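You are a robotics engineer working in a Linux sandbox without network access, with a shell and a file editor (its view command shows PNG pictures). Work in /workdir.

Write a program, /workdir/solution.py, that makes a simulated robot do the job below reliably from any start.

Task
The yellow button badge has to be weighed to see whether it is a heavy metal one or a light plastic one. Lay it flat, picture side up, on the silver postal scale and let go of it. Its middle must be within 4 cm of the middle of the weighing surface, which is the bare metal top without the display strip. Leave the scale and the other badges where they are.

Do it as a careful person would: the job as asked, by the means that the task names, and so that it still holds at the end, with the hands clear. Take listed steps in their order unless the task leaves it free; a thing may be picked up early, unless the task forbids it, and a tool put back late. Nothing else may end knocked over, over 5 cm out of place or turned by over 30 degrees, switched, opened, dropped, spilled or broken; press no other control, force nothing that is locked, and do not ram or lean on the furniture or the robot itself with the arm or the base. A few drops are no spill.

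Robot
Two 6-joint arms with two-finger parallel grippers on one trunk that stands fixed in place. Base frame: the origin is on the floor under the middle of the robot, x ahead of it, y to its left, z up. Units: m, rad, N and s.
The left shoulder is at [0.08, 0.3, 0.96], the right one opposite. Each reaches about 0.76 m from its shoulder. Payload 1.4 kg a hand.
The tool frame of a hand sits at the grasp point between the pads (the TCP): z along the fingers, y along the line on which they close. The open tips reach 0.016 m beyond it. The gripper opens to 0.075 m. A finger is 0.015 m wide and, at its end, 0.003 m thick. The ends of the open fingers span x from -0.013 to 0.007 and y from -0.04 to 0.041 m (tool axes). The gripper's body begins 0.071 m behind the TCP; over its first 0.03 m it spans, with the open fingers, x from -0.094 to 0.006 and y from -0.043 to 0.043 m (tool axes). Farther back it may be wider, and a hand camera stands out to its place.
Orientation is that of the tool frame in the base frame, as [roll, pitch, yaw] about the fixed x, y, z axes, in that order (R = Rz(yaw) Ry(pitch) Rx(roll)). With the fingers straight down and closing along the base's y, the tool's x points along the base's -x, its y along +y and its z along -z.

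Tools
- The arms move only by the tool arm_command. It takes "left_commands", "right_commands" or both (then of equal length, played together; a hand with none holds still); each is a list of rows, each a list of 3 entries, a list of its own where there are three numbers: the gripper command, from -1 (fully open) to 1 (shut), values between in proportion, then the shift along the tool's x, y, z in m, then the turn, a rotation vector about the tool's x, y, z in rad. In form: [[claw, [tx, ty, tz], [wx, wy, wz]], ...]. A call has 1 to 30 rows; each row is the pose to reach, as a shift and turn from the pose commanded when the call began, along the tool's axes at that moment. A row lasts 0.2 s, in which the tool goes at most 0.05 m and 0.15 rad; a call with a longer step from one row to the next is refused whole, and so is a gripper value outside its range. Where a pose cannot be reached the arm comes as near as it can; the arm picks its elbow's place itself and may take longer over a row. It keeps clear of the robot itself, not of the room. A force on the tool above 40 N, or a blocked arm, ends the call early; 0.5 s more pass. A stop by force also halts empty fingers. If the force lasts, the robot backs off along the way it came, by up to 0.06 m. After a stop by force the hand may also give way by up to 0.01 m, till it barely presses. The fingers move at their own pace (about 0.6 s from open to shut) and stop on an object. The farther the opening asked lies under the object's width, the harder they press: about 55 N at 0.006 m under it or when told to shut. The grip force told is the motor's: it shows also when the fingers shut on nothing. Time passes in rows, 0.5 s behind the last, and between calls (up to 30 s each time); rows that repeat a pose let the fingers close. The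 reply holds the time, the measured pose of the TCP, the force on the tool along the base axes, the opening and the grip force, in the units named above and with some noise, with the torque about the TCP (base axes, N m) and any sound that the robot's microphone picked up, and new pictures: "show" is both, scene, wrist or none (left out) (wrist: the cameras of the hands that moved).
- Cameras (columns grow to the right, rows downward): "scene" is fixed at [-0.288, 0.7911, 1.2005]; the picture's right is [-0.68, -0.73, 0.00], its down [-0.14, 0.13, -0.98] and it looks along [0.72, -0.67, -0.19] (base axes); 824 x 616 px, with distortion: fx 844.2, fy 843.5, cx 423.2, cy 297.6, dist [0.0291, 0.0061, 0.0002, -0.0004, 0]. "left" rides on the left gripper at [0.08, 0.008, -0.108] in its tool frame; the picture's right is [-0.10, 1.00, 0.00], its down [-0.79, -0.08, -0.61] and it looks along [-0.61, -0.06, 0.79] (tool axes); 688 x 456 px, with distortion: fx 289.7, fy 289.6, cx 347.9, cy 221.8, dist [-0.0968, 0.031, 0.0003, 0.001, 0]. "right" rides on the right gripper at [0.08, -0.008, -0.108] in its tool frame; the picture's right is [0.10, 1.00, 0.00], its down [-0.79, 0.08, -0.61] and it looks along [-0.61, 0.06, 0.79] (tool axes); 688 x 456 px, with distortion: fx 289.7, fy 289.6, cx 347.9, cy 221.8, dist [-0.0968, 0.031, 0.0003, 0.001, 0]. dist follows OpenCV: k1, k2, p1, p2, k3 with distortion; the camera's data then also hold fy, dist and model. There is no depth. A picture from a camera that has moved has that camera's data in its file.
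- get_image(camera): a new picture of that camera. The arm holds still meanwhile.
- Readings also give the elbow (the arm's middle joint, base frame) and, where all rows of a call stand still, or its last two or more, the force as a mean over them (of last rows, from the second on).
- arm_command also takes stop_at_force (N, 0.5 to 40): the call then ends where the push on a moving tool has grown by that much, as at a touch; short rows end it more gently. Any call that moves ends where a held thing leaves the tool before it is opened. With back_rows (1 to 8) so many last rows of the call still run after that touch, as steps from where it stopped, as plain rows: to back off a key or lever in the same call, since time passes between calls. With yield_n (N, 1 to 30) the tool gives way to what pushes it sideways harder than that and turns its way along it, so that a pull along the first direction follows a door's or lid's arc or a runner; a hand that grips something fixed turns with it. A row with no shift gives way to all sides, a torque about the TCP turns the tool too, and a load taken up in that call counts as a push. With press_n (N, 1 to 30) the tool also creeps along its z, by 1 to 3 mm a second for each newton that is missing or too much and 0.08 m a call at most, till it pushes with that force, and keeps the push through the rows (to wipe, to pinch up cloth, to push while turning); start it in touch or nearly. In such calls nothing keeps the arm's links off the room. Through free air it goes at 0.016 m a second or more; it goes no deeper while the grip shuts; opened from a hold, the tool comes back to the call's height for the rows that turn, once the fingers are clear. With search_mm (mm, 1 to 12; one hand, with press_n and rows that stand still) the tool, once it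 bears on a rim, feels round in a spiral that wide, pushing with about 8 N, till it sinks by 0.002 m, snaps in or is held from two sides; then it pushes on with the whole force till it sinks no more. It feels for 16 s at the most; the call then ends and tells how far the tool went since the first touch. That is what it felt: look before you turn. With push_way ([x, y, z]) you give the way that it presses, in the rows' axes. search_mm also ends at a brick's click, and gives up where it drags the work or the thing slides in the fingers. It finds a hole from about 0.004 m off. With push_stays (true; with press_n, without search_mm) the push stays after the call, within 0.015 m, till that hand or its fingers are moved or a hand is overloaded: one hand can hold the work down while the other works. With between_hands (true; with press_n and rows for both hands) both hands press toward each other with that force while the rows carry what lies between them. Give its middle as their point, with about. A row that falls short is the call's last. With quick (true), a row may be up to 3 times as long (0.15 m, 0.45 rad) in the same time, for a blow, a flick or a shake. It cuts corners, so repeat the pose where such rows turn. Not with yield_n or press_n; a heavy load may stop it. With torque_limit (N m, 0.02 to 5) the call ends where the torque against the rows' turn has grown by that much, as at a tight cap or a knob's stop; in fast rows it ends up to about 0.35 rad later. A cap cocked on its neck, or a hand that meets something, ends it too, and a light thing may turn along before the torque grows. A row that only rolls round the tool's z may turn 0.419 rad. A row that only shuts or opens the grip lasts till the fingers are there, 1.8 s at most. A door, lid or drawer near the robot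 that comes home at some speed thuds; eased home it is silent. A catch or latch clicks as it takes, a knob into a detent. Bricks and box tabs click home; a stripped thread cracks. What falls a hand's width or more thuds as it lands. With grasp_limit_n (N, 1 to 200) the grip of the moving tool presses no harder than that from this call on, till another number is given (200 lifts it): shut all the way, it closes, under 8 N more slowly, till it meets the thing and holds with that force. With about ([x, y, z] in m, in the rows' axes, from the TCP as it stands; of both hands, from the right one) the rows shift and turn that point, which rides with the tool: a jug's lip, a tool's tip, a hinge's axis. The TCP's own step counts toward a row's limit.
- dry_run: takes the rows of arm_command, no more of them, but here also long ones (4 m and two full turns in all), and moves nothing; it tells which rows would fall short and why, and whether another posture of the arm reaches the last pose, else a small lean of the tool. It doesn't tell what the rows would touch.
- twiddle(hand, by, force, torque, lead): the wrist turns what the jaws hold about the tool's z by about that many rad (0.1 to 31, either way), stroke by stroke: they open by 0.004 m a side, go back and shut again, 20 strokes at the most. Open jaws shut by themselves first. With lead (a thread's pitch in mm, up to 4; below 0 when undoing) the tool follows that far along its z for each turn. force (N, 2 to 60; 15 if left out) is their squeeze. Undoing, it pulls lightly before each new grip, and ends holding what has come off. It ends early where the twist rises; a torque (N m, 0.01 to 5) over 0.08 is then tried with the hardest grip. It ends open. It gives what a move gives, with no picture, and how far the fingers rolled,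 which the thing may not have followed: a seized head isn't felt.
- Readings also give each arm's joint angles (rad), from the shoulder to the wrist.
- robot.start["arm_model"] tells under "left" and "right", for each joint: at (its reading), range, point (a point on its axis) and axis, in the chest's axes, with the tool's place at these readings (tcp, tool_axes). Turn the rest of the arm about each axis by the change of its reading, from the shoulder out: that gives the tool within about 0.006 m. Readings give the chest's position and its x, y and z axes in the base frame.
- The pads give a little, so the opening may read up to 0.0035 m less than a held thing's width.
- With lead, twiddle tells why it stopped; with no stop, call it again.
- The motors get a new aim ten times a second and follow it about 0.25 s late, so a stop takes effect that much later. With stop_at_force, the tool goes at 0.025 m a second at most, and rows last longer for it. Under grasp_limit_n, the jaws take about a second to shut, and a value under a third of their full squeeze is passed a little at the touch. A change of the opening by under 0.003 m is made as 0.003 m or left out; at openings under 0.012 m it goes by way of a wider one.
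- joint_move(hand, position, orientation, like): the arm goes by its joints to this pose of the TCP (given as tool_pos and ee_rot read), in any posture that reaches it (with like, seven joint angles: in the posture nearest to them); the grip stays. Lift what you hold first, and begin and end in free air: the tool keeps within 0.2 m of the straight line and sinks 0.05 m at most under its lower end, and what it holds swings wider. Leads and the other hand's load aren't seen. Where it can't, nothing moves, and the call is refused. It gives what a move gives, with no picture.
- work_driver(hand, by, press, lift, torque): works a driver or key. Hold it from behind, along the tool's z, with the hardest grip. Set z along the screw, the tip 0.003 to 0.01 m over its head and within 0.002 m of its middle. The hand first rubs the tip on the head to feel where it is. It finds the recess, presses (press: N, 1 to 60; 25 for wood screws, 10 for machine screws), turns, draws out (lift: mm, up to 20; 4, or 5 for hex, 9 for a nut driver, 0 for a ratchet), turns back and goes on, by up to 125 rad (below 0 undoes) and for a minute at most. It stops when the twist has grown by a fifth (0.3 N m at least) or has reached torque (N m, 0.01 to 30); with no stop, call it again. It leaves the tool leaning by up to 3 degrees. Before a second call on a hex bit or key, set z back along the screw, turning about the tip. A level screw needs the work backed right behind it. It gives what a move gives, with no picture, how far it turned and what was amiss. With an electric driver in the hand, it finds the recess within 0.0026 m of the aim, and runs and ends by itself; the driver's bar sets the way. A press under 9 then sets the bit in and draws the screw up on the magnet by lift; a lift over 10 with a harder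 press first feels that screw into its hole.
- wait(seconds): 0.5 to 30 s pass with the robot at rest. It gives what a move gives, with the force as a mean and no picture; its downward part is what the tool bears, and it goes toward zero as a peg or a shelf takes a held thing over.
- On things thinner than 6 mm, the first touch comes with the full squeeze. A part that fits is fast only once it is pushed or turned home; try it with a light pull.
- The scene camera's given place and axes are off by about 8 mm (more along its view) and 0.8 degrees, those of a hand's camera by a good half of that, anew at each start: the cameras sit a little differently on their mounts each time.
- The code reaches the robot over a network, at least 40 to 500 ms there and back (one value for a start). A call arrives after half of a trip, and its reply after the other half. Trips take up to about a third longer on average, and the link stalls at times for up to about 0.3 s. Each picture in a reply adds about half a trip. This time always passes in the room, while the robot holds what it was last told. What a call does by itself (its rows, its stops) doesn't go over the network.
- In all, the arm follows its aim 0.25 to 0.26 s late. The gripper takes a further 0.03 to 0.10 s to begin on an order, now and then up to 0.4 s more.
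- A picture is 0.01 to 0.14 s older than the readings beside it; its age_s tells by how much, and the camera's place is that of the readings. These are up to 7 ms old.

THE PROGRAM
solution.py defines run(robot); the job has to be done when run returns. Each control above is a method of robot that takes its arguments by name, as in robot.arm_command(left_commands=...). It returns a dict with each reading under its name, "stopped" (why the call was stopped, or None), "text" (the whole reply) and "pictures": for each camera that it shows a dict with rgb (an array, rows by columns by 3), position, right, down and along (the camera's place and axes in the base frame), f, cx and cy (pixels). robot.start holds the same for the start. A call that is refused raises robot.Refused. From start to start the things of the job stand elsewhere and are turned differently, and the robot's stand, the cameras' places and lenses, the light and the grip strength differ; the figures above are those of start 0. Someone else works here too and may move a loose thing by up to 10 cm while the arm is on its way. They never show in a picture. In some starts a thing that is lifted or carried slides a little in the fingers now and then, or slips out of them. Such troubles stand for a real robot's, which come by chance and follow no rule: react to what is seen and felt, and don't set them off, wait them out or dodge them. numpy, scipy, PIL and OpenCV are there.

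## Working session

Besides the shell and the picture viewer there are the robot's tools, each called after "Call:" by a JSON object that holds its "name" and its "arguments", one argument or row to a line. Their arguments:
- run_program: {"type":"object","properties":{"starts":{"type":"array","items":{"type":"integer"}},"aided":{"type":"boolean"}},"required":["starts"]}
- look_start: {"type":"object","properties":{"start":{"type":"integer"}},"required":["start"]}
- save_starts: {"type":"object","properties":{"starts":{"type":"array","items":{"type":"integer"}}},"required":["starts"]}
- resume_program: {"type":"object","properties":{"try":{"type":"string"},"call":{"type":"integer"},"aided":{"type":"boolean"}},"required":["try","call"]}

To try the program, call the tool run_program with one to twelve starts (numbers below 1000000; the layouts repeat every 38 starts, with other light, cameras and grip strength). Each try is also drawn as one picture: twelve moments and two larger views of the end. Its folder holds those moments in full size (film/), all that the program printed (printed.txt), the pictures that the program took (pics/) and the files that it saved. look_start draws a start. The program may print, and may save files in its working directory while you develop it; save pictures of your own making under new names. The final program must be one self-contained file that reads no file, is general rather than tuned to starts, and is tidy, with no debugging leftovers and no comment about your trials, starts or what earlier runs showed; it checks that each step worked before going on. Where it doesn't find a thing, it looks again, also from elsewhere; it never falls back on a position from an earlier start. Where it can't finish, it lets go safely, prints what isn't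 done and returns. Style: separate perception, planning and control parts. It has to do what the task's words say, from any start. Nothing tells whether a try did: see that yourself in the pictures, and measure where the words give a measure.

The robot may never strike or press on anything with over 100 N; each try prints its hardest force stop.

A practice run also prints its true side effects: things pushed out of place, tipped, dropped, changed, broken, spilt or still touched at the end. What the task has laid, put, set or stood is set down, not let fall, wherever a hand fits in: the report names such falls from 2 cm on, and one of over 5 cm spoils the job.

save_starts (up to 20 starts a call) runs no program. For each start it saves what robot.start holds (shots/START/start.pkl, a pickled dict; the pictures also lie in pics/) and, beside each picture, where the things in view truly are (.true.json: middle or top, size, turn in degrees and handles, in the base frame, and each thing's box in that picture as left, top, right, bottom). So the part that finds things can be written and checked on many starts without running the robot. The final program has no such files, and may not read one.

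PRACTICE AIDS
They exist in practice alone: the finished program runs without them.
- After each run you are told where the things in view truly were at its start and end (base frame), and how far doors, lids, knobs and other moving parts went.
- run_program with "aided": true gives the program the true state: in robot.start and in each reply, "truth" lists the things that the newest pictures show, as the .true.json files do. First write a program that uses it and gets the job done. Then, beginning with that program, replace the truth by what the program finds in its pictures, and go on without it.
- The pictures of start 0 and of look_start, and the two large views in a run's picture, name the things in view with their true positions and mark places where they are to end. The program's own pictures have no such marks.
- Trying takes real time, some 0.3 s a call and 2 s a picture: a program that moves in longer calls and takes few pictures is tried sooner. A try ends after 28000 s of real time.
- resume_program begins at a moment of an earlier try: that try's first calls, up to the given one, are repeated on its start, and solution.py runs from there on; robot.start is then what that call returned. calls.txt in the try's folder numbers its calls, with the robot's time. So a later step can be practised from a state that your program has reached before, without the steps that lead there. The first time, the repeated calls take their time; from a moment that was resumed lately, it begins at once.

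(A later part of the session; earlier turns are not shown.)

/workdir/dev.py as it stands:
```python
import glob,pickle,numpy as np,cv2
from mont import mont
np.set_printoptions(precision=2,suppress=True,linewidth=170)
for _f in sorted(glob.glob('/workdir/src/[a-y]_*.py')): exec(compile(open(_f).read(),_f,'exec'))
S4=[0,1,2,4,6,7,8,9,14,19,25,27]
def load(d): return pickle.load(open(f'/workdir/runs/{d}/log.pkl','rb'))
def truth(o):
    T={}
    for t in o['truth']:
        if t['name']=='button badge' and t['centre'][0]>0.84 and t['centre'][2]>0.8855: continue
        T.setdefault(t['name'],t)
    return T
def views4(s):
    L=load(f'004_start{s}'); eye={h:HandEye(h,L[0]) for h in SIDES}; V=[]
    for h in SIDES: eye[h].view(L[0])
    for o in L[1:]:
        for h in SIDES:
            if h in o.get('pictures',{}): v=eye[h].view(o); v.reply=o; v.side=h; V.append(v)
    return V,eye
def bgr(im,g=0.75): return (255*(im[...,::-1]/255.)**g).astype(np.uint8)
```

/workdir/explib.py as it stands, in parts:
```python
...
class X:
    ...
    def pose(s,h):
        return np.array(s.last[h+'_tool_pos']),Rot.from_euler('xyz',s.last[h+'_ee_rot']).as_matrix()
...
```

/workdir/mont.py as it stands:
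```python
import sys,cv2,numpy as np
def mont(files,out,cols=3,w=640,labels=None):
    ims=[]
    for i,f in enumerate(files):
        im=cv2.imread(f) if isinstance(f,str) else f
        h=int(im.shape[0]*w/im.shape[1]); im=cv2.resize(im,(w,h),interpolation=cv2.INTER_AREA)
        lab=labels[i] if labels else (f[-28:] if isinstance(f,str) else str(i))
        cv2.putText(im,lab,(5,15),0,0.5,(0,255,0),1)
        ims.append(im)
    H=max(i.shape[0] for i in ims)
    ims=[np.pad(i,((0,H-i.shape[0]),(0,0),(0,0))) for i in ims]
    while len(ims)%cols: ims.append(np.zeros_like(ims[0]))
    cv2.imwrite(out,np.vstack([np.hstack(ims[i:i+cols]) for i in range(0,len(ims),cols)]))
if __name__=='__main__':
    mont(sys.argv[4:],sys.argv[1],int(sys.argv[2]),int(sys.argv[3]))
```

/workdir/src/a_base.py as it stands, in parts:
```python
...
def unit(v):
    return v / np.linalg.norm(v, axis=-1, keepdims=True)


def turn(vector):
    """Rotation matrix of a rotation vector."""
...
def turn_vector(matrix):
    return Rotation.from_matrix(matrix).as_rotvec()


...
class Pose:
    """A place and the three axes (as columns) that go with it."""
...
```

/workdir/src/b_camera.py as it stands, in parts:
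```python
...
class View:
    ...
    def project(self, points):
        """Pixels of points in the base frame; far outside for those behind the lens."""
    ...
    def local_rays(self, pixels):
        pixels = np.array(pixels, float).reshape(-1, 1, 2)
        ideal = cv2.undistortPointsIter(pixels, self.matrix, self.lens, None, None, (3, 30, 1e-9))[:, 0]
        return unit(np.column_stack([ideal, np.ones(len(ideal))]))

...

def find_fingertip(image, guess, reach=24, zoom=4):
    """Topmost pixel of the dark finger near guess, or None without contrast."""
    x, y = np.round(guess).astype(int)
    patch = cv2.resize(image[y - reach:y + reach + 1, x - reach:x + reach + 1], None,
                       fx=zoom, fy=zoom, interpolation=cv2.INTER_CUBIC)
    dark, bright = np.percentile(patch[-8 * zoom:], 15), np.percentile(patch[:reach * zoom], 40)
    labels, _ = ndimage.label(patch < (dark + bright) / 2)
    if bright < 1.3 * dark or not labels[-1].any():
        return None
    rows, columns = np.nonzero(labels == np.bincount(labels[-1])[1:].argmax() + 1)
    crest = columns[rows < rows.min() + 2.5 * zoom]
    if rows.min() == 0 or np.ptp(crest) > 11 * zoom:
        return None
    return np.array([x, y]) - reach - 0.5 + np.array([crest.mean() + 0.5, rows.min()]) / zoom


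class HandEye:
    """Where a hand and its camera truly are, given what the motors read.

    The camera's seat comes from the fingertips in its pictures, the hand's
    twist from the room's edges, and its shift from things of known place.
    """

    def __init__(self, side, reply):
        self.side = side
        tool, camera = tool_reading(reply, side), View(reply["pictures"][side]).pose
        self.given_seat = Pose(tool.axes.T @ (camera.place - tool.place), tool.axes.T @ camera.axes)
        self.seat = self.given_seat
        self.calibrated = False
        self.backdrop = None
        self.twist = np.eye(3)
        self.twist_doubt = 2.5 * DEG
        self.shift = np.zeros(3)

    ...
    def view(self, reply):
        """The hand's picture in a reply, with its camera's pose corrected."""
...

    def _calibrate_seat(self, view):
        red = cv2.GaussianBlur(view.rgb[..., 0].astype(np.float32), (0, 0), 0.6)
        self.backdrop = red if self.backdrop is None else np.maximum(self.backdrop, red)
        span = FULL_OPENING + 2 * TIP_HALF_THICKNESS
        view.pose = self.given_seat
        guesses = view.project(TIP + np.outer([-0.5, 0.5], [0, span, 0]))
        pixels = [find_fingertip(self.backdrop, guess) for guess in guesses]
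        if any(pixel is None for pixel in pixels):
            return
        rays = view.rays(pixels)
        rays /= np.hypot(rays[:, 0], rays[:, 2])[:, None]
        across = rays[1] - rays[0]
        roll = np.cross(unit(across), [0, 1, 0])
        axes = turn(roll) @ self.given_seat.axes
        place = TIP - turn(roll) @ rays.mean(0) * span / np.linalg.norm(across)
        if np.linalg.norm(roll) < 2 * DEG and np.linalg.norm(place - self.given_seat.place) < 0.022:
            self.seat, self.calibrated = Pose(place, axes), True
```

View /workdir/tmp/m1.png

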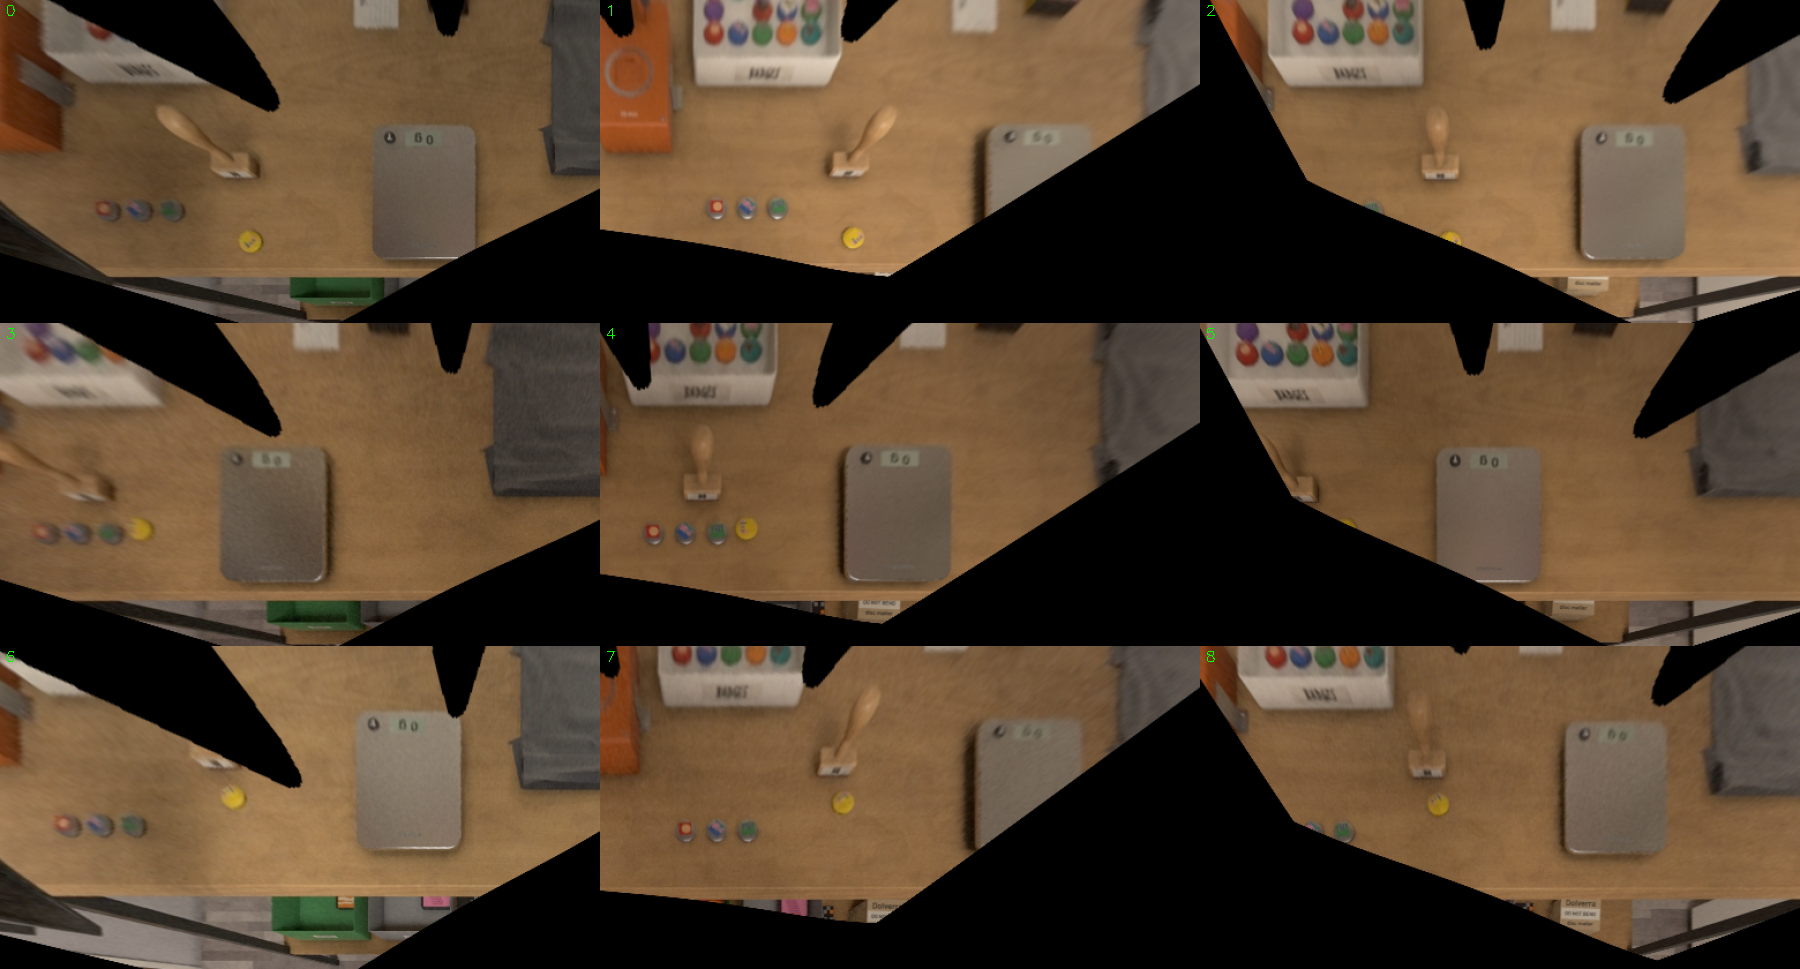

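```bash
cd /workdir; cat > t9.py <<'E'
from dev import *
ims=[]
for s,h in [(14,'left'),(1,'right'),(19,'right'),(27,'left'),(8,'left')]:
    L=load(f'004_start{s}'); eye=HandEye(h,L[0]); row=[]
    for o in L:
        if h in o.get('pictures',{}) and o[h+'_grip_width']>0.07:
            v=eye.view(o); print(s,h,eye.calibrated,1e3*(eye.seat.place-eye.given_seat.place))
            v.pose=eye.given_seat; g=v.project(TIP+np.outer([-.5,.5],[0,0.0784,0])); c=[]
            for u in g:
                x,y=np.round(u).astype(int); im=cv2.cvtColor(cv2.resize((eye.backdrop[y-24:y+25,x-24:x+25]*1.6).clip(0,255).astype(np.uint8),None,fx=3,fy=3,interpolation=cv2.INTER_CUBIC),cv2.COLOR_GRAY2BGR)
                p=find_fingertip(eye.backdrop,u)
                if p is not None: cv2.drawMarker(im,tuple(((p-[x-24,y-24]+.5)*3).astype(int)),(0,0,255),0,8)
                c.append(im)
            row.append(np.hstack(c))
    row=row[:6]; row+=[row[0]*0]*(6-len(row)); ims+=row
mont(ims,'tmp/m1.png',6,294)
E
python3 t9.py | awk '{printf "%s; ",$0} END{print ""}'
```

```text
14 left False [0. 0. 0.]; 14 left True [-3.81  0.63  5.75]; 14 left True [-9.26 -2.17 12.04]; 14 left True [-9.26 -2.17 12.04]; 14 left True [-9.26 -2.17 12.04]; 14 left True [-9.26 -2.17 12.04]; 1 right True [-1.04 -3.7  -0.38]; 1 right True [-2.45 -4.04  0.71]; 1 right True [-2.45 -4.03  0.69]; 19 right False [0. 0. 0.]; 19 right True [ 1.99  5.02 -1.98]; 19 right True [ 2.05  5.02 -1.97]; 27 left False [0. 0. 0.]; 27 left True [-5.01  2.21  6.51]; 27 left True [-4.97  2.22  6.52]; 27 left True [-5.    2.22  6.48]; 27 left True [-5.    2.23  6.49]; 27 left True [-4.88  2.2   6.37]; 8 left False [0. 0. 0.]; 8 left True [ 8.83  2.12 -5.93]; 8 left True [ 8.77  2.11 -5.94]; 8 left True [ 8.78  2.12 -5.95]; 8 left True [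 8.78  2.12 -5.95]; 8 left True [ 8.78  2.12 -5.95]; 
```

View /workdir/tmp/m1.png

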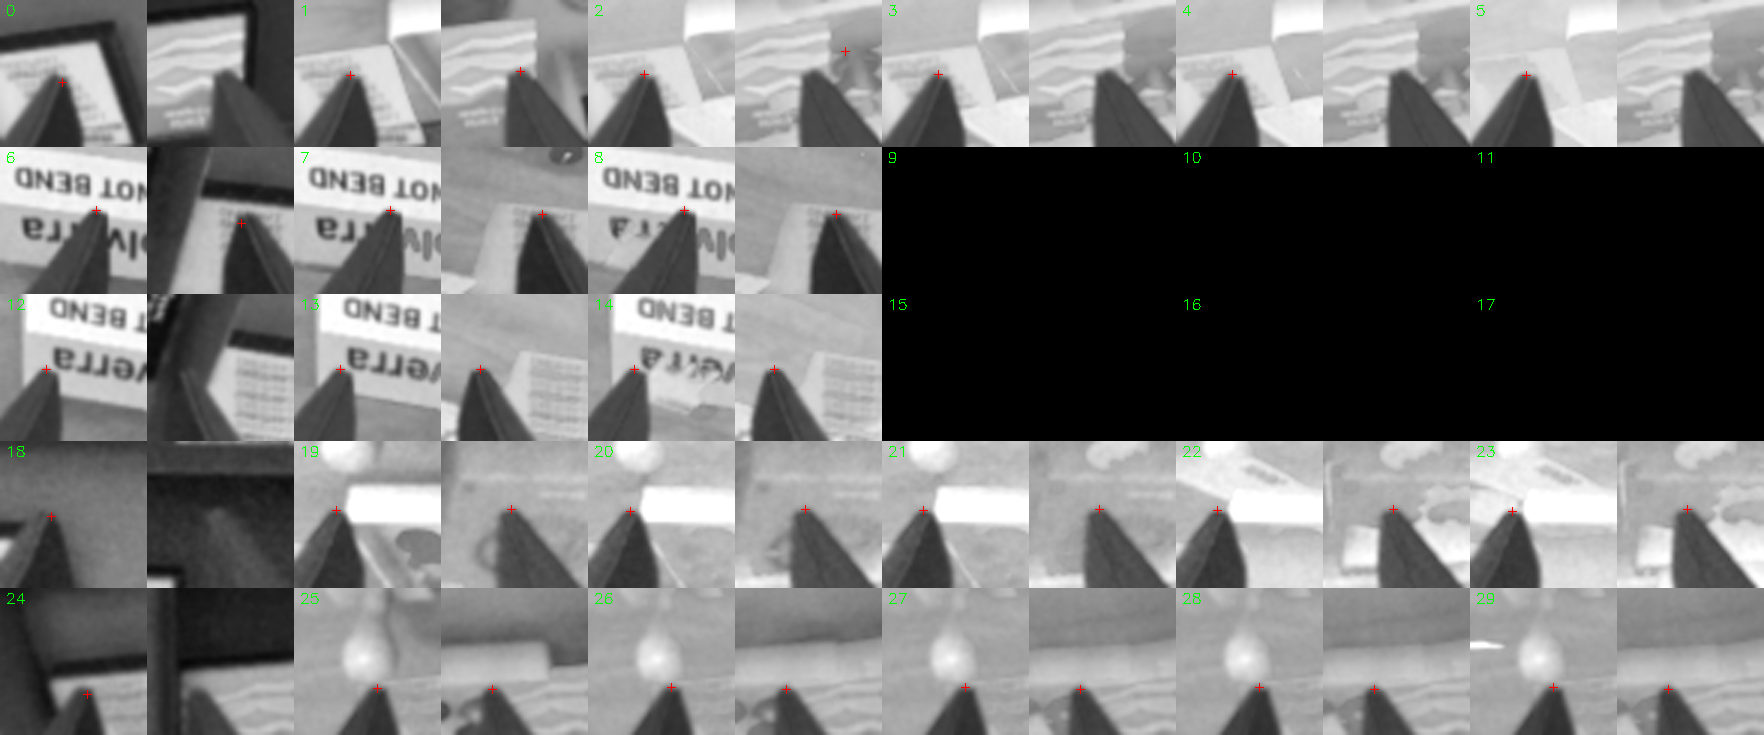

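```bash
cd /workdir; python3 - <<'E'
s=open('src/b_camera.py').read()
a=s.index('def find_fingertip'); b=s.index('class HandEye')
s=s[:a]+'''def fingertip_outline(sign):
    """Points along the end of an open finger as its camera sees it, in tool axes."""
    corners = np.array([(0.0065, 0.0078, -0.002), (0.0065, 0.0028, 0.0155), (0.0065, 0.0003, 0.0155),
                        (-0.002, 0.0, 0.0155), (-0.016, 0.0, 0.001)])
    counts = (16, 5, 6, 12)
    points = np.vstack([np.linspace(a, b, n, endpoint=False) for a, b, n in zip(corners, corners[1:], counts)])
    return (points + [0, FULL_OPENING / 2, 0]) * [1, sign, 1]


def find_outline(gradients, outline, reach):
    """Shift (pixels) that lays a dark thing's outline best on the summed gradients."""
    tangent = unit(np.gradient(outline, axis=0))
    outward = tangent[:, ::-1] * [1, -1]
    outward *= np.sign(np.sum(outward * (outline - outline.mean(0))))
    steps = np.linspace(-reach, reach, 81)
    shifts = np.stack(np.meshgrid(steps, steps), -1).reshape(-1, 2)
    found = cv2.remap(gradients, np.float32(shifts[:, None] + outline), None, cv2.INTER_CUBIC)
    return shifts[np.sum(found * outward, axis=(1, 2)).argmax()]


'''+s[b:]
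a=s.index('    def _calibrate_seat')
s=s[:a]+'''    def _calibrate_seat(self, view):
        red = np.log(cv2.GaussianBlur(view.rgb[..., 0].astype(np.float32), (0, 0), 0.8) + 10)
        gradients = np.dstack(np.gradient(red)[::-1])
        self.gradients = self.gradients + gradients / (np.linalg.norm(gradients, axis=2, keepdims=True) + 0.15)
        span = FULL_OPENING + 2 * TIP_HALF_THICKNESS
        view.pose = self.given_seat
        for reach in (20, 4):
            pixels = [view.project(TIP + [0, sign * span / 2, 0])
                      + find_outline(self.gradients, view.project(fingertip_outline(sign)), reach) for sign in (-1, 1)]
            rays = view.local_rays(pixels) @ self.given_seat.axes.T
            rays /= np.hypot(rays[:, 0], rays[:, 2])[:, None]
            across = rays[1] - rays[0]
            roll = np.cross(unit(across), [0, 1, 0])
            view.pose = Pose(TIP - turn(roll) @ rays.mean(0) * span / np.linalg.norm(across),
                             turn(roll) @ self.given_seat.axes)
            if np.linalg.norm(roll) > 2.5 * DEG or np.linalg.norm(view.pose.place - self.given_seat.place) > 0.025:
                return
        self.seat, self.calibrated = view.pose, True


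'''
s=s.replace("self.backdrop = None","self.gradients = np.float32(0)")
open('src/b_camera.py','w').write(s)
E
cat > t9.py <<'E'
from dev import *
acc={};D=[]
for s in S4:
  for h in SIDES:
    L=load(f'004_start{s}'); eye=HandEye(h,L[0]); hist=[]
    for o in L:
        if h in o.get('pictures',{}) and o[h+'_grip_width']>0.07:
            v=eye.view(o); hist.append(np.r_[1e3*(eye.seat.place-eye.given_seat.place),np.degrees(np.linalg.norm(turn_vector(eye.seat.axes@eye.given_seat.axes.T)))]); v.pose=eye.seat
            if len(hist)<3: continue
            for sg in (-1,1):
                u=v.project(TIP+[0,sg*0.0392,0]); g=np.stack(np.meshgrid(np.arange(-40,40,.2),np.arange(-10,50,.2)),-1)+u
                acc.setdefault((h,sg),[]).append((cv2.remap(v.rgb[...,0].astype(np.float32),g.astype(np.float32),None,cv2.INTER_CUBIC),v.project(fingertip_outline(sg))-u))
    hist=np.array(hist); print(s,h,hist[-1],'var',np.abs(hist[1:]-hist[-1]).max(0)); D.append(hist[-1])
print(np.mean(D,0),np.std(D,0))
ims=[]
for k,a in acc.items():
    im=cv2.cvtColor((np.mean([x[0] for x in a],0)*2).clip(0,255).astype(np.uint8),cv2.COLOR_GRAY2BGR)
    for p in np.mean([x[1] for x in a],0): cv2.circle(im,tuple(((p+[40,10])*5).round().astype(int)),1,(0,0,255),-1)
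    ims.append(im)
mont(ims,'tmp/m1.png',4,400)
E
python3 t9.py
```

```text
0 left [ 8.24  1.34 -2.88  0.55] var [0.5  0.15 0.97 0.56]
0 right [-3.2  -0.17  2.8   0.08] var [0.1  0.01 0.03 0.04]
1 left [-1.42  3.86  1.3   0.08] var [0.64 0.16 0.29 0.44]
1 right [-1.25 -4.1   0.38  0.37] var [0.19 0.04 0.28 0.29]
2 left [ 4.13 -1.55  0.38  0.38] var [0.05 0.06 0.27 0.07]
2 right [-2.19 -0.24  2.11  0.12] var [0.01 0.08 0.26 0.02]
4 left [ 3.56 -1.37 -0.02  0.45] var [0.19 0.42 1.12 0.37]
4 right [0.76 1.04 0.17 0.04] var [0.08 0.03 0.05 0.  ]
6 left [ 3.42  0.49 -1.56  0.14] var [0.21 0.05 0.07 0.08]
6 right [ 3.87  4.93 -2.79  0.52] var [0.02 0.01 0.23 0.29]
7 left [ 0.99  0.26 -3.28  0.12] var [0.06 0.03 0.06 0.04]
7 right [ 2.89 -2.53  0.34  0.5 ] var [0.09 0.1  0.3  0.36]
8 left [ 9.7   2.28 -6.09  0.08] var [0.14 0.63 1.22 0.67]
8 right [ 3.81 -0.44  0.83  0.32] var [0.09 0.12 0.32 0.23]
9 left [ 2.35 -6.21 -0.72  0.02] var [2.35 6.21 0.72 0.02]
9 right [-1.42  0.35 -2.37  0.28] var [0.04 0.05 0.06 0.25]
14 left [-2.74  0.79  5.25  0.09] var [0.01 0.03 0.08 0.07]
14 right [ 7.66 -1.15 -0.19  0.71] var [0.24 0.07 0.16 0.11]
19 left [ 0.61  0.03 -0.37  0.08] var [10.04  1.32  2.95  2.29]
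19 right [ 3.63  4.91 -2.07  0.36] var [0.03 0.01 0.04 0.07]
25 left [ 1.23 -0.94 -0.76  0.25] var [0.48 0.12 0.14 0.25]
25 right [-3.43  4.87  0.43  0.43] var [0.04 0.   0.03 0.  ]
27 left [-3.34  2.36  5.74  0.05] var [0.24 0.09 0.17 0.04]
27 right [1.89 1.01 5.51 0.5 ] var [0. 0. 0. 0.]
[1.66 0.41 0.09 0.27] [3.6  2.64 2.76 0.2 ]
```

View /workdir/tmp/m1.png

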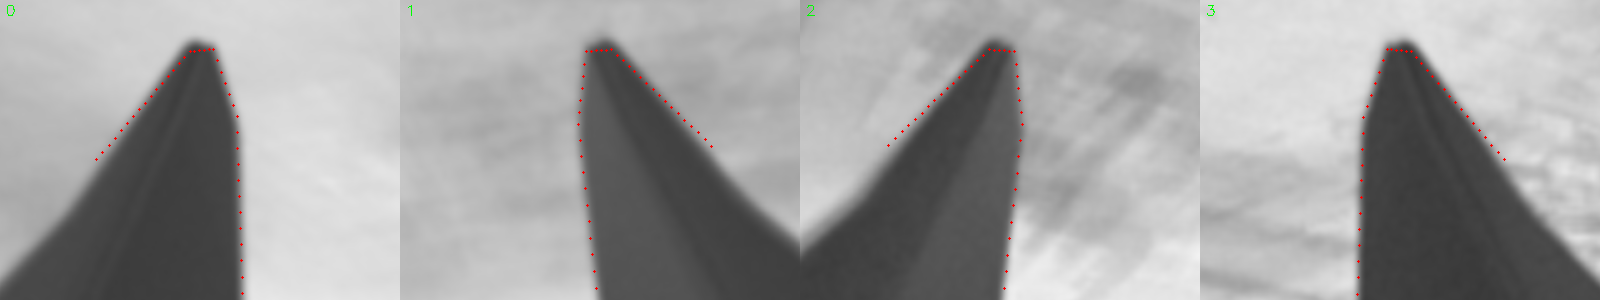

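```bash
cd /workdir; cat > t10.py <<'E'
from dev import *
from scipy.optimize import minimize
acc={}
for s in S4:
  for h in SIDES:
    L=load(f'004_start{s}'); eye=HandEye(h,L[0]); n=0
    for o in L:
        if h in o.get('pictures',{}) and o[h+'_grip_width']>0.07:
            v=eye.view(o); v.pose=eye.seat; n+=1
            if n<3: continue
            for sg in (-1,1):
                u=v.project(TIP+[0,sg*0.0392,0]); g=np.stack(np.meshgrid(np.arange(-40,40,.2),np.arange(-10,50,.2)),-1)+u
                acc.setdefault((h,sg),[]).append((cv2.remap(v.rgb[...,0].astype(np.float32),g.astype(np.float32),None,cv2.INTER_CUBIC),v,u))
def outl(x,sign):
    c=np.array([(0.0065,x[0],-0.002),(0.0065,x[1],0.0155),(0.0065,0.0003,0.0155),(x[2],0,0.0155),(x[3],0,0.001)])
    P=np.vstack([np.linspace(a,b,n,endpoint=False) for a,b,n in zip(c,c[1:],(16,5,6,12))]); return (P+[0,0.0375,0])*[1,sign,1]
M={k:ndimage.gaussian_gradient_magnitude(np.mean([x[0] for x in a],0),2) for k,a in acc.items()}
def f(x):
    t=0
    for (h,sg),a in acc.items():
        p=np.mean([v.project(outl(x[:4]*1e-3,sg))-u for _,v,u in a[::3]],0)+[x[4]*sg,x[5]]; p=(p+[40,10])*5
        w=np.ones(len(p)); w[17:21]=4
        t+=(w*ndimage.map_coordinates(M[h,sg],[p[:,1],p[:,0]],order=1)).sum()
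    return -t
r=minimize(f,[7.0,2.8,-2,-16,0,-1],method='Powell'); print(r.x,r.fun,f(np.array([7.8,2.8,-2,-16,0,0])))
E
python3 t10.py
```

```text
[  6.27   3.14  -3.7  -16.14   0.25  -1.47] -1029.5903749465942 -731.6237328052521
```

```bash
cd /workdir && ls && cat src/a_base.py && cat src/b_camera.py
```

```text
dev.py
exp1.py
exp2.py
explib.py
kin.py
mont.py
pics
reach.py
runs
shots
solution.py
src
start0
summ.py
t1.py
t10.py
t2.py
t3.py
t4.py
t5.py
t6.py
t7.py
t8.py
t9.py
tmp
vis.py
"""Lay the yellow button badge on the postal scale.

Perception turns the hand cameras' pictures into a map of the bench, planning
chooses hands, postures and paths in that map, control moves the arms, and the
job at the end strings checked steps together until the badge lies on the scale.
"""
from dataclasses import dataclass
from itertools import combinations

import cv2
import numpy as np
from scipy import ndimage
from scipy.optimize import least_squares
from scipy.spatial.transform import Rotation

SIDES = ("left", "right")
UP = np.array([0.0, 0.0, 1.0])
DEG = np.pi / 180

# The things of the job; profiles are (radius, height) pairs.
BADGE_RADIUS = 0.019
BADGE_HEIGHT = 0.006
BADGE_PROFILE = [(0.019, 0.0), (0.019, 0.002), (0.015, 0.0036), (0.010, 0.005), (0.004, 0.0058)]
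SCALE_SIZE = np.array([0.22, 0.17])
SCALE_HEIGHT = 0.018
SCALE_CORNER = 0.022
DISPLAY_OFFSET = 0.086
PAN_OFFSET = 0.018
STAMP_BASE = np.array([0.062, 0.032, 0.020])
STAMP_PROFILE = [(0.008, 0.020), (0.0075, 0.028), (0.0075, 0.036), (0.010, 0.045), (0.0135, 0.055),
                 (0.0145, 0.063), (0.0125, 0.071), (0.007, 0.0765), (0.001, 0.078)]

# The hand, in tool axes. TIP lies midway between the fingertip corners that
# meet a flat top first when the hand leans forward.
TIP = np.array([0.0065, 0.0, 0.0155])
TIP_HALF_THICKNESS = 0.0017
FULL_OPENING = 0.075


def unit(v):
    return v / np.linalg.norm(v, axis=-1, keepdims=True)


def turn(vector):
    """Rotation matrix of a rotation vector."""
    angle = np.sqrt(np.dot(vector, vector))
    if angle < 1e-12:
        return np.eye(3)
    x, y, z = np.asarray(vector) / angle
    cross = np.array([[0, -z, y], [z, 0, -x], [-y, x, 0]])
    return np.eye(3) + np.sin(angle) * cross + (1 - np.cos(angle)) * cross @ cross


def turn_vector(matrix):
    return Rotation.from_matrix(matrix).as_rotvec()


def bearing(angle):
    """Level unit vector at this angle from straight ahead."""
    return np.array([np.cos(angle), np.sin(angle), 0.0])


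def flat(v):
    return np.array([v[0], v[1], 0.0])


@dataclass
class Pose:
    """A place and the three axes (as columns) that go with it."""
    place: np.ndarray
    axes: np.ndarray

    def apply(self, points):
        return self.place + np.asarray(points) @ self.axes.T

    def shifted(self, by):
        return Pose(self.place + by, self.axes)

    @property
    def tip(self):
        return self.apply(TIP)


def tool_reading(reply, side):
    return Pose(np.array(reply[side + "_tool_pos"], float),
                Rotation.from_euler("xyz", reply[side + "_ee_rot"]).as_matrix())


# ---------------------------------------------------------------------------
# Perception: cameras
# ---------------------------------------------------------------------------

class View:
    """A picture with its lens and the best known pose of its camera."""

    def __init__(self, picture):
        self.rgb = np.asarray(picture["rgb"], np.uint8)
        self.matrix = np.array([[picture["f"], 0, picture["cx"]],
                                [0, picture.get("fy", picture["f"]), picture["cy"]], [0, 0, 1.0]])
        self.focal = float(picture["f"])
        self.lens = np.array(picture.get("dist", np.zeros(5)), float)
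        axes = np.column_stack([picture["right"], picture["down"], picture["along"]])
        self.pose = Pose(np.array(picture["position"], float), Rotation.from_matrix(axes).as_matrix())
        self.hidden = np.zeros(self.rgb.shape[:2], bool)

    def project(self, points):
        """Pixels of points in the base frame; far outside for those behind the lens."""
        local = (np.asarray(points) - self.pose.place) @ self.pose.axes
        depth = np.maximum(local[..., 2], 1e-3)
        x, y = np.clip(local[..., 0] / depth, -3, 3), np.clip(local[..., 1] / depth, -3, 3)
        k1, k2, p1, p2, k3 = self.lens
        r2 = x * x + y * y
        radial = 1 + r2 * (k1 + r2 * (k2 + r2 * k3))
        u = x * radial + 2 * p1 * x * y + p2 * (r2 + 2 * x * x)
        v = y * radial + 2 * p2 * x * y + p1 * (r2 + 2 * y * y)
        return np.stack([u, v], -1) * np.diag(self.matrix)[:2] + self.matrix[:2, 2]

    def local_rays(self, pixels):
        pixels = np.array(pixels, float).reshape(-1, 1, 2)
        ideal = cv2.undistortPointsIter(pixels, self.matrix, self.lens, None, None, (3, 30, 1e-9))[:, 0]
        return unit(np.column_stack([ideal, np.ones(len(ideal))]))

    def rays(self, pixels):
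        return self.local_rays(pixels) @ self.pose.axes.T

    def sample(self, image, points, outside=0.0):
        """Values of an image at a two-dimensional array of points."""
        return cv2.remap(image.astype(np.float32), self.project(points).astype(np.float32), None,
                         cv2.INTER_LINEAR, borderValue=(outside,) * 4)

    def sees(self, points):
        return self.sample(~self.hidden, points) > 0.99

    def tint(self, blur=0.7):
        """Green and blue relative to red, as logarithms, which shade leaves alone."""
        log = np.log(cv2.GaussianBlur(self.rgb.astype(np.float32), (0, 0), blur) + 4)
        return log[..., 1:] - log[..., :1]


def finger_corners(sign, opening):
    """Corners of one finger, in tool axes."""
    corners = [(0.007, 0.0, 0.016), (0.007, 0.003, 0.016), (-0.003, 0.0, 0.016), (-0.003, 0.003, 0.016),
               (0.003, 0.0, -0.062), (0.003, 0.032, -0.062), (-0.055, 0.0, -0.045), (-0.055, 0.024, -0.045)]
    return np.array([(x, sign * (opening / 2 + y), z) for x, y, z in corners])


def hand_outline(view, tool, opening):
    """Mask of the pixels that the camera's own hand covers."""
    body = [(0.004, y, z) for y in (-0.05, 0.05) for z in (-0.06, -0.12)]
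    mask = np.zeros(view.rgb.shape[:2], np.uint8)
    for part in (finger_corners(1, opening), finger_corners(-1, opening), body):
        cv2.fillConvexPoly(mask, cv2.convexHull(view.project(tool.apply(part)).astype(np.int32)), 1)
    return cv2.dilate(mask, cv2.getStructuringElement(cv2.MORPH_ELLIPSE, (13, 13))) > 0


def edge_planes(view):
    """Normal (camera axes) and length of the plane through each straight edge of the room."""
    grey = cv2.cvtColor(view.rgb, cv2.COLOR_RGB2GRAY) / 255.0
    found = cv2.createLineSegmentDetector().detect(np.uint8(np.clip(306 * grey ** 0.6, 0, 255)))[0]
    if found is None:
        return np.zeros((0, 3)), np.zeros(0)
    start, end = found[:, 0, :2], found[:, 0, 2:]
    share = np.linspace(0, 1, 5)[:, None, None]
    along = start * share + end * (1 - share)
    near_hand = ndimage.binary_dilation(view.hidden, iterations=6)
    covered = ndimage.map_coordinates(near_hand, [along[..., 1], along[..., 0]], order=0, mode="nearest")
    normals = np.cross(view.local_rays(start), view.local_rays(end))
    keep = (covered.mean(0) < 0.7) & (np.linalg.norm(end - start, axis=1) > 14)
    return unit(normals[keep]), np.linalg.norm(normals[keep], axis=1) * view.focal


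def align_with_room(view, doubt):
    """Camera axes under which the room's edges run level, square and plumb.

    doubt is the expected error (rad) of the axes that the view has now.
    """
    normals, lengths = edge_planes(view)
    axes = view.pose.axes
    for width in np.geomspace(max(2 * doubt, 0.7 * DEG), 0.6 * DEG, 12):
        turned = normals @ axes.T
        nearest = np.abs(turned).argmin(1)
        miss = turned[np.arange(len(turned)), nearest]
        spread = np.hypot(width, 0.4 / lengths)
        weight = lengths / 15 * np.exp(-0.5 * (miss / spread) ** 2) / spread ** 2
        slope = np.cross(turned, np.eye(3)[nearest])
        strayed = turn_vector(axes @ view.pose.axes.T)
        step = np.linalg.solve((slope.T * weight) @ slope + np.eye(3) / doubt ** 2,
                               (slope.T * weight) @ miss + strayed / doubt ** 2)
        axes = turn(-step) @ axes
    return axes


def fingertip_outline(sign):
    """Points along the end of an open finger as its camera sees it, in tool axes."""
    corners = np.array([(0.0065, 0.0078, -0.002), (0.0065, 0.0028, 0.0155), (0.0065, 0.0003, 0.0155),
                        (-0.002, 0.0, 0.0155), (-0.016, 0.0, 0.001)])
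    counts = (16, 5, 6, 12)
    points = np.vstack([np.linspace(a, b, n, endpoint=False) for a, b, n in zip(corners, corners[1:], counts)])
    return (points + [0, FULL_OPENING / 2, 0]) * [1, sign, 1]


def find_outline(gradients, outline, reach):
    """Shift (pixels) that lays a dark thing's outline best on the summed gradients."""
    tangent = unit(np.gradient(outline, axis=0))
    outward = tangent[:, ::-1] * [1, -1]
    outward *= np.sign(np.sum(outward * (outline - outline.mean(0))))
    steps = np.linspace(-reach, reach, 81)
    shifts = np.stack(np.meshgrid(steps, steps), -1).reshape(-1, 2)
    found = cv2.remap(gradients, np.float32(shifts[:, None] + outline), None, cv2.INTER_CUBIC)
    return shifts[np.sum(found * outward, axis=(1, 2)).argmax()]


class HandEye:
    """Where a hand and its camera truly are, given what the motors read.

    The camera's seat comes from the fingertips in its pictures, the hand's
    twist from the room's edges, and its shift from things of known place.
    """

    def __init__(self, side, reply):
        self.side = side
        tool, camera = tool_reading(reply, side), View(reply["pictures"][side]).pose
        self.given_seat = Pose(tool.axes.T @ (camera.place - tool.place), tool.axes.T @ camera.axes)
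        self.seat = self.given_seat
        self.calibrated = False
        self.gradients = np.float32(0)
        self.twist = np.eye(3)
        self.twist_doubt = 2.5 * DEG
        self.shift = np.zeros(3)

    def true_pose(self, read):
        return Pose(read.place + self.shift, read.axes @ self.twist)

    def read_pose(self, true):
        return Pose(true.place - self.shift, true.axes @ self.twist.T)

    def view(self, reply):
        """The hand's picture in a reply, with its camera's pose corrected."""
        view = View(reply["pictures"][self.side])
        read, opening = tool_reading(reply, self.side), reply[self.side + "_grip_width"]
        if opening > FULL_OPENING - 0.001:
            self._calibrate_seat(view)
        tool = self._seat_camera(view, read)
        view.hidden = hand_outline(view, tool, opening)
        self.twist = read.axes.T @ align_with_room(view, self.twist_doubt) @ self.seat.axes.T
        self.twist_doubt = 1.0 * DEG
        self._seat_camera(view, read)
        return view

    def _seat_camera(self, view, read):
        tool = self.true_pose(read)
        view.pose = Pose(tool.apply(self.seat.place), tool.axes @ self.seat.axes)
        return tool

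    def _calibrate_seat(self, view):
        red = np.log(cv2.GaussianBlur(view.rgb[..., 0].astype(np.float32), (0, 0), 0.8) + 10)
        gradients = np.dstack(np.gradient(red)[::-1])
        self.gradients = self.gradients + gradients / (np.linalg.norm(gradients, axis=2, keepdims=True) + 0.15)
        span = FULL_OPENING + 2 * TIP_HALF_THICKNESS
        view.pose = self.given_seat
        for reach in (20, 4):
            pixels = [view.project(TIP + [0, sign * span / 2, 0])
                      + find_outline(self.gradients, view.project(fingertip_outline(sign)), reach) for sign in (-1, 1)]
            rays = view.local_rays(pixels) @ self.given_seat.axes.T
            rays /= np.hypot(rays[:, 0], rays[:, 2])[:, None]
            across = rays[1] - rays[0]
            roll = np.cross(unit(across), [0, 1, 0])
            view.pose = Pose(TIP - turn(roll) @ rays.mean(0) * span / np.linalg.norm(across),
                             turn(roll) @ self.given_seat.axes)
            if np.linalg.norm(roll) > 2.5 * DEG or np.linalg.norm(view.pose.place - self.given_seat.place) > 0.025:
                return
        self.seat, self.calibrated = view.pose, True
```

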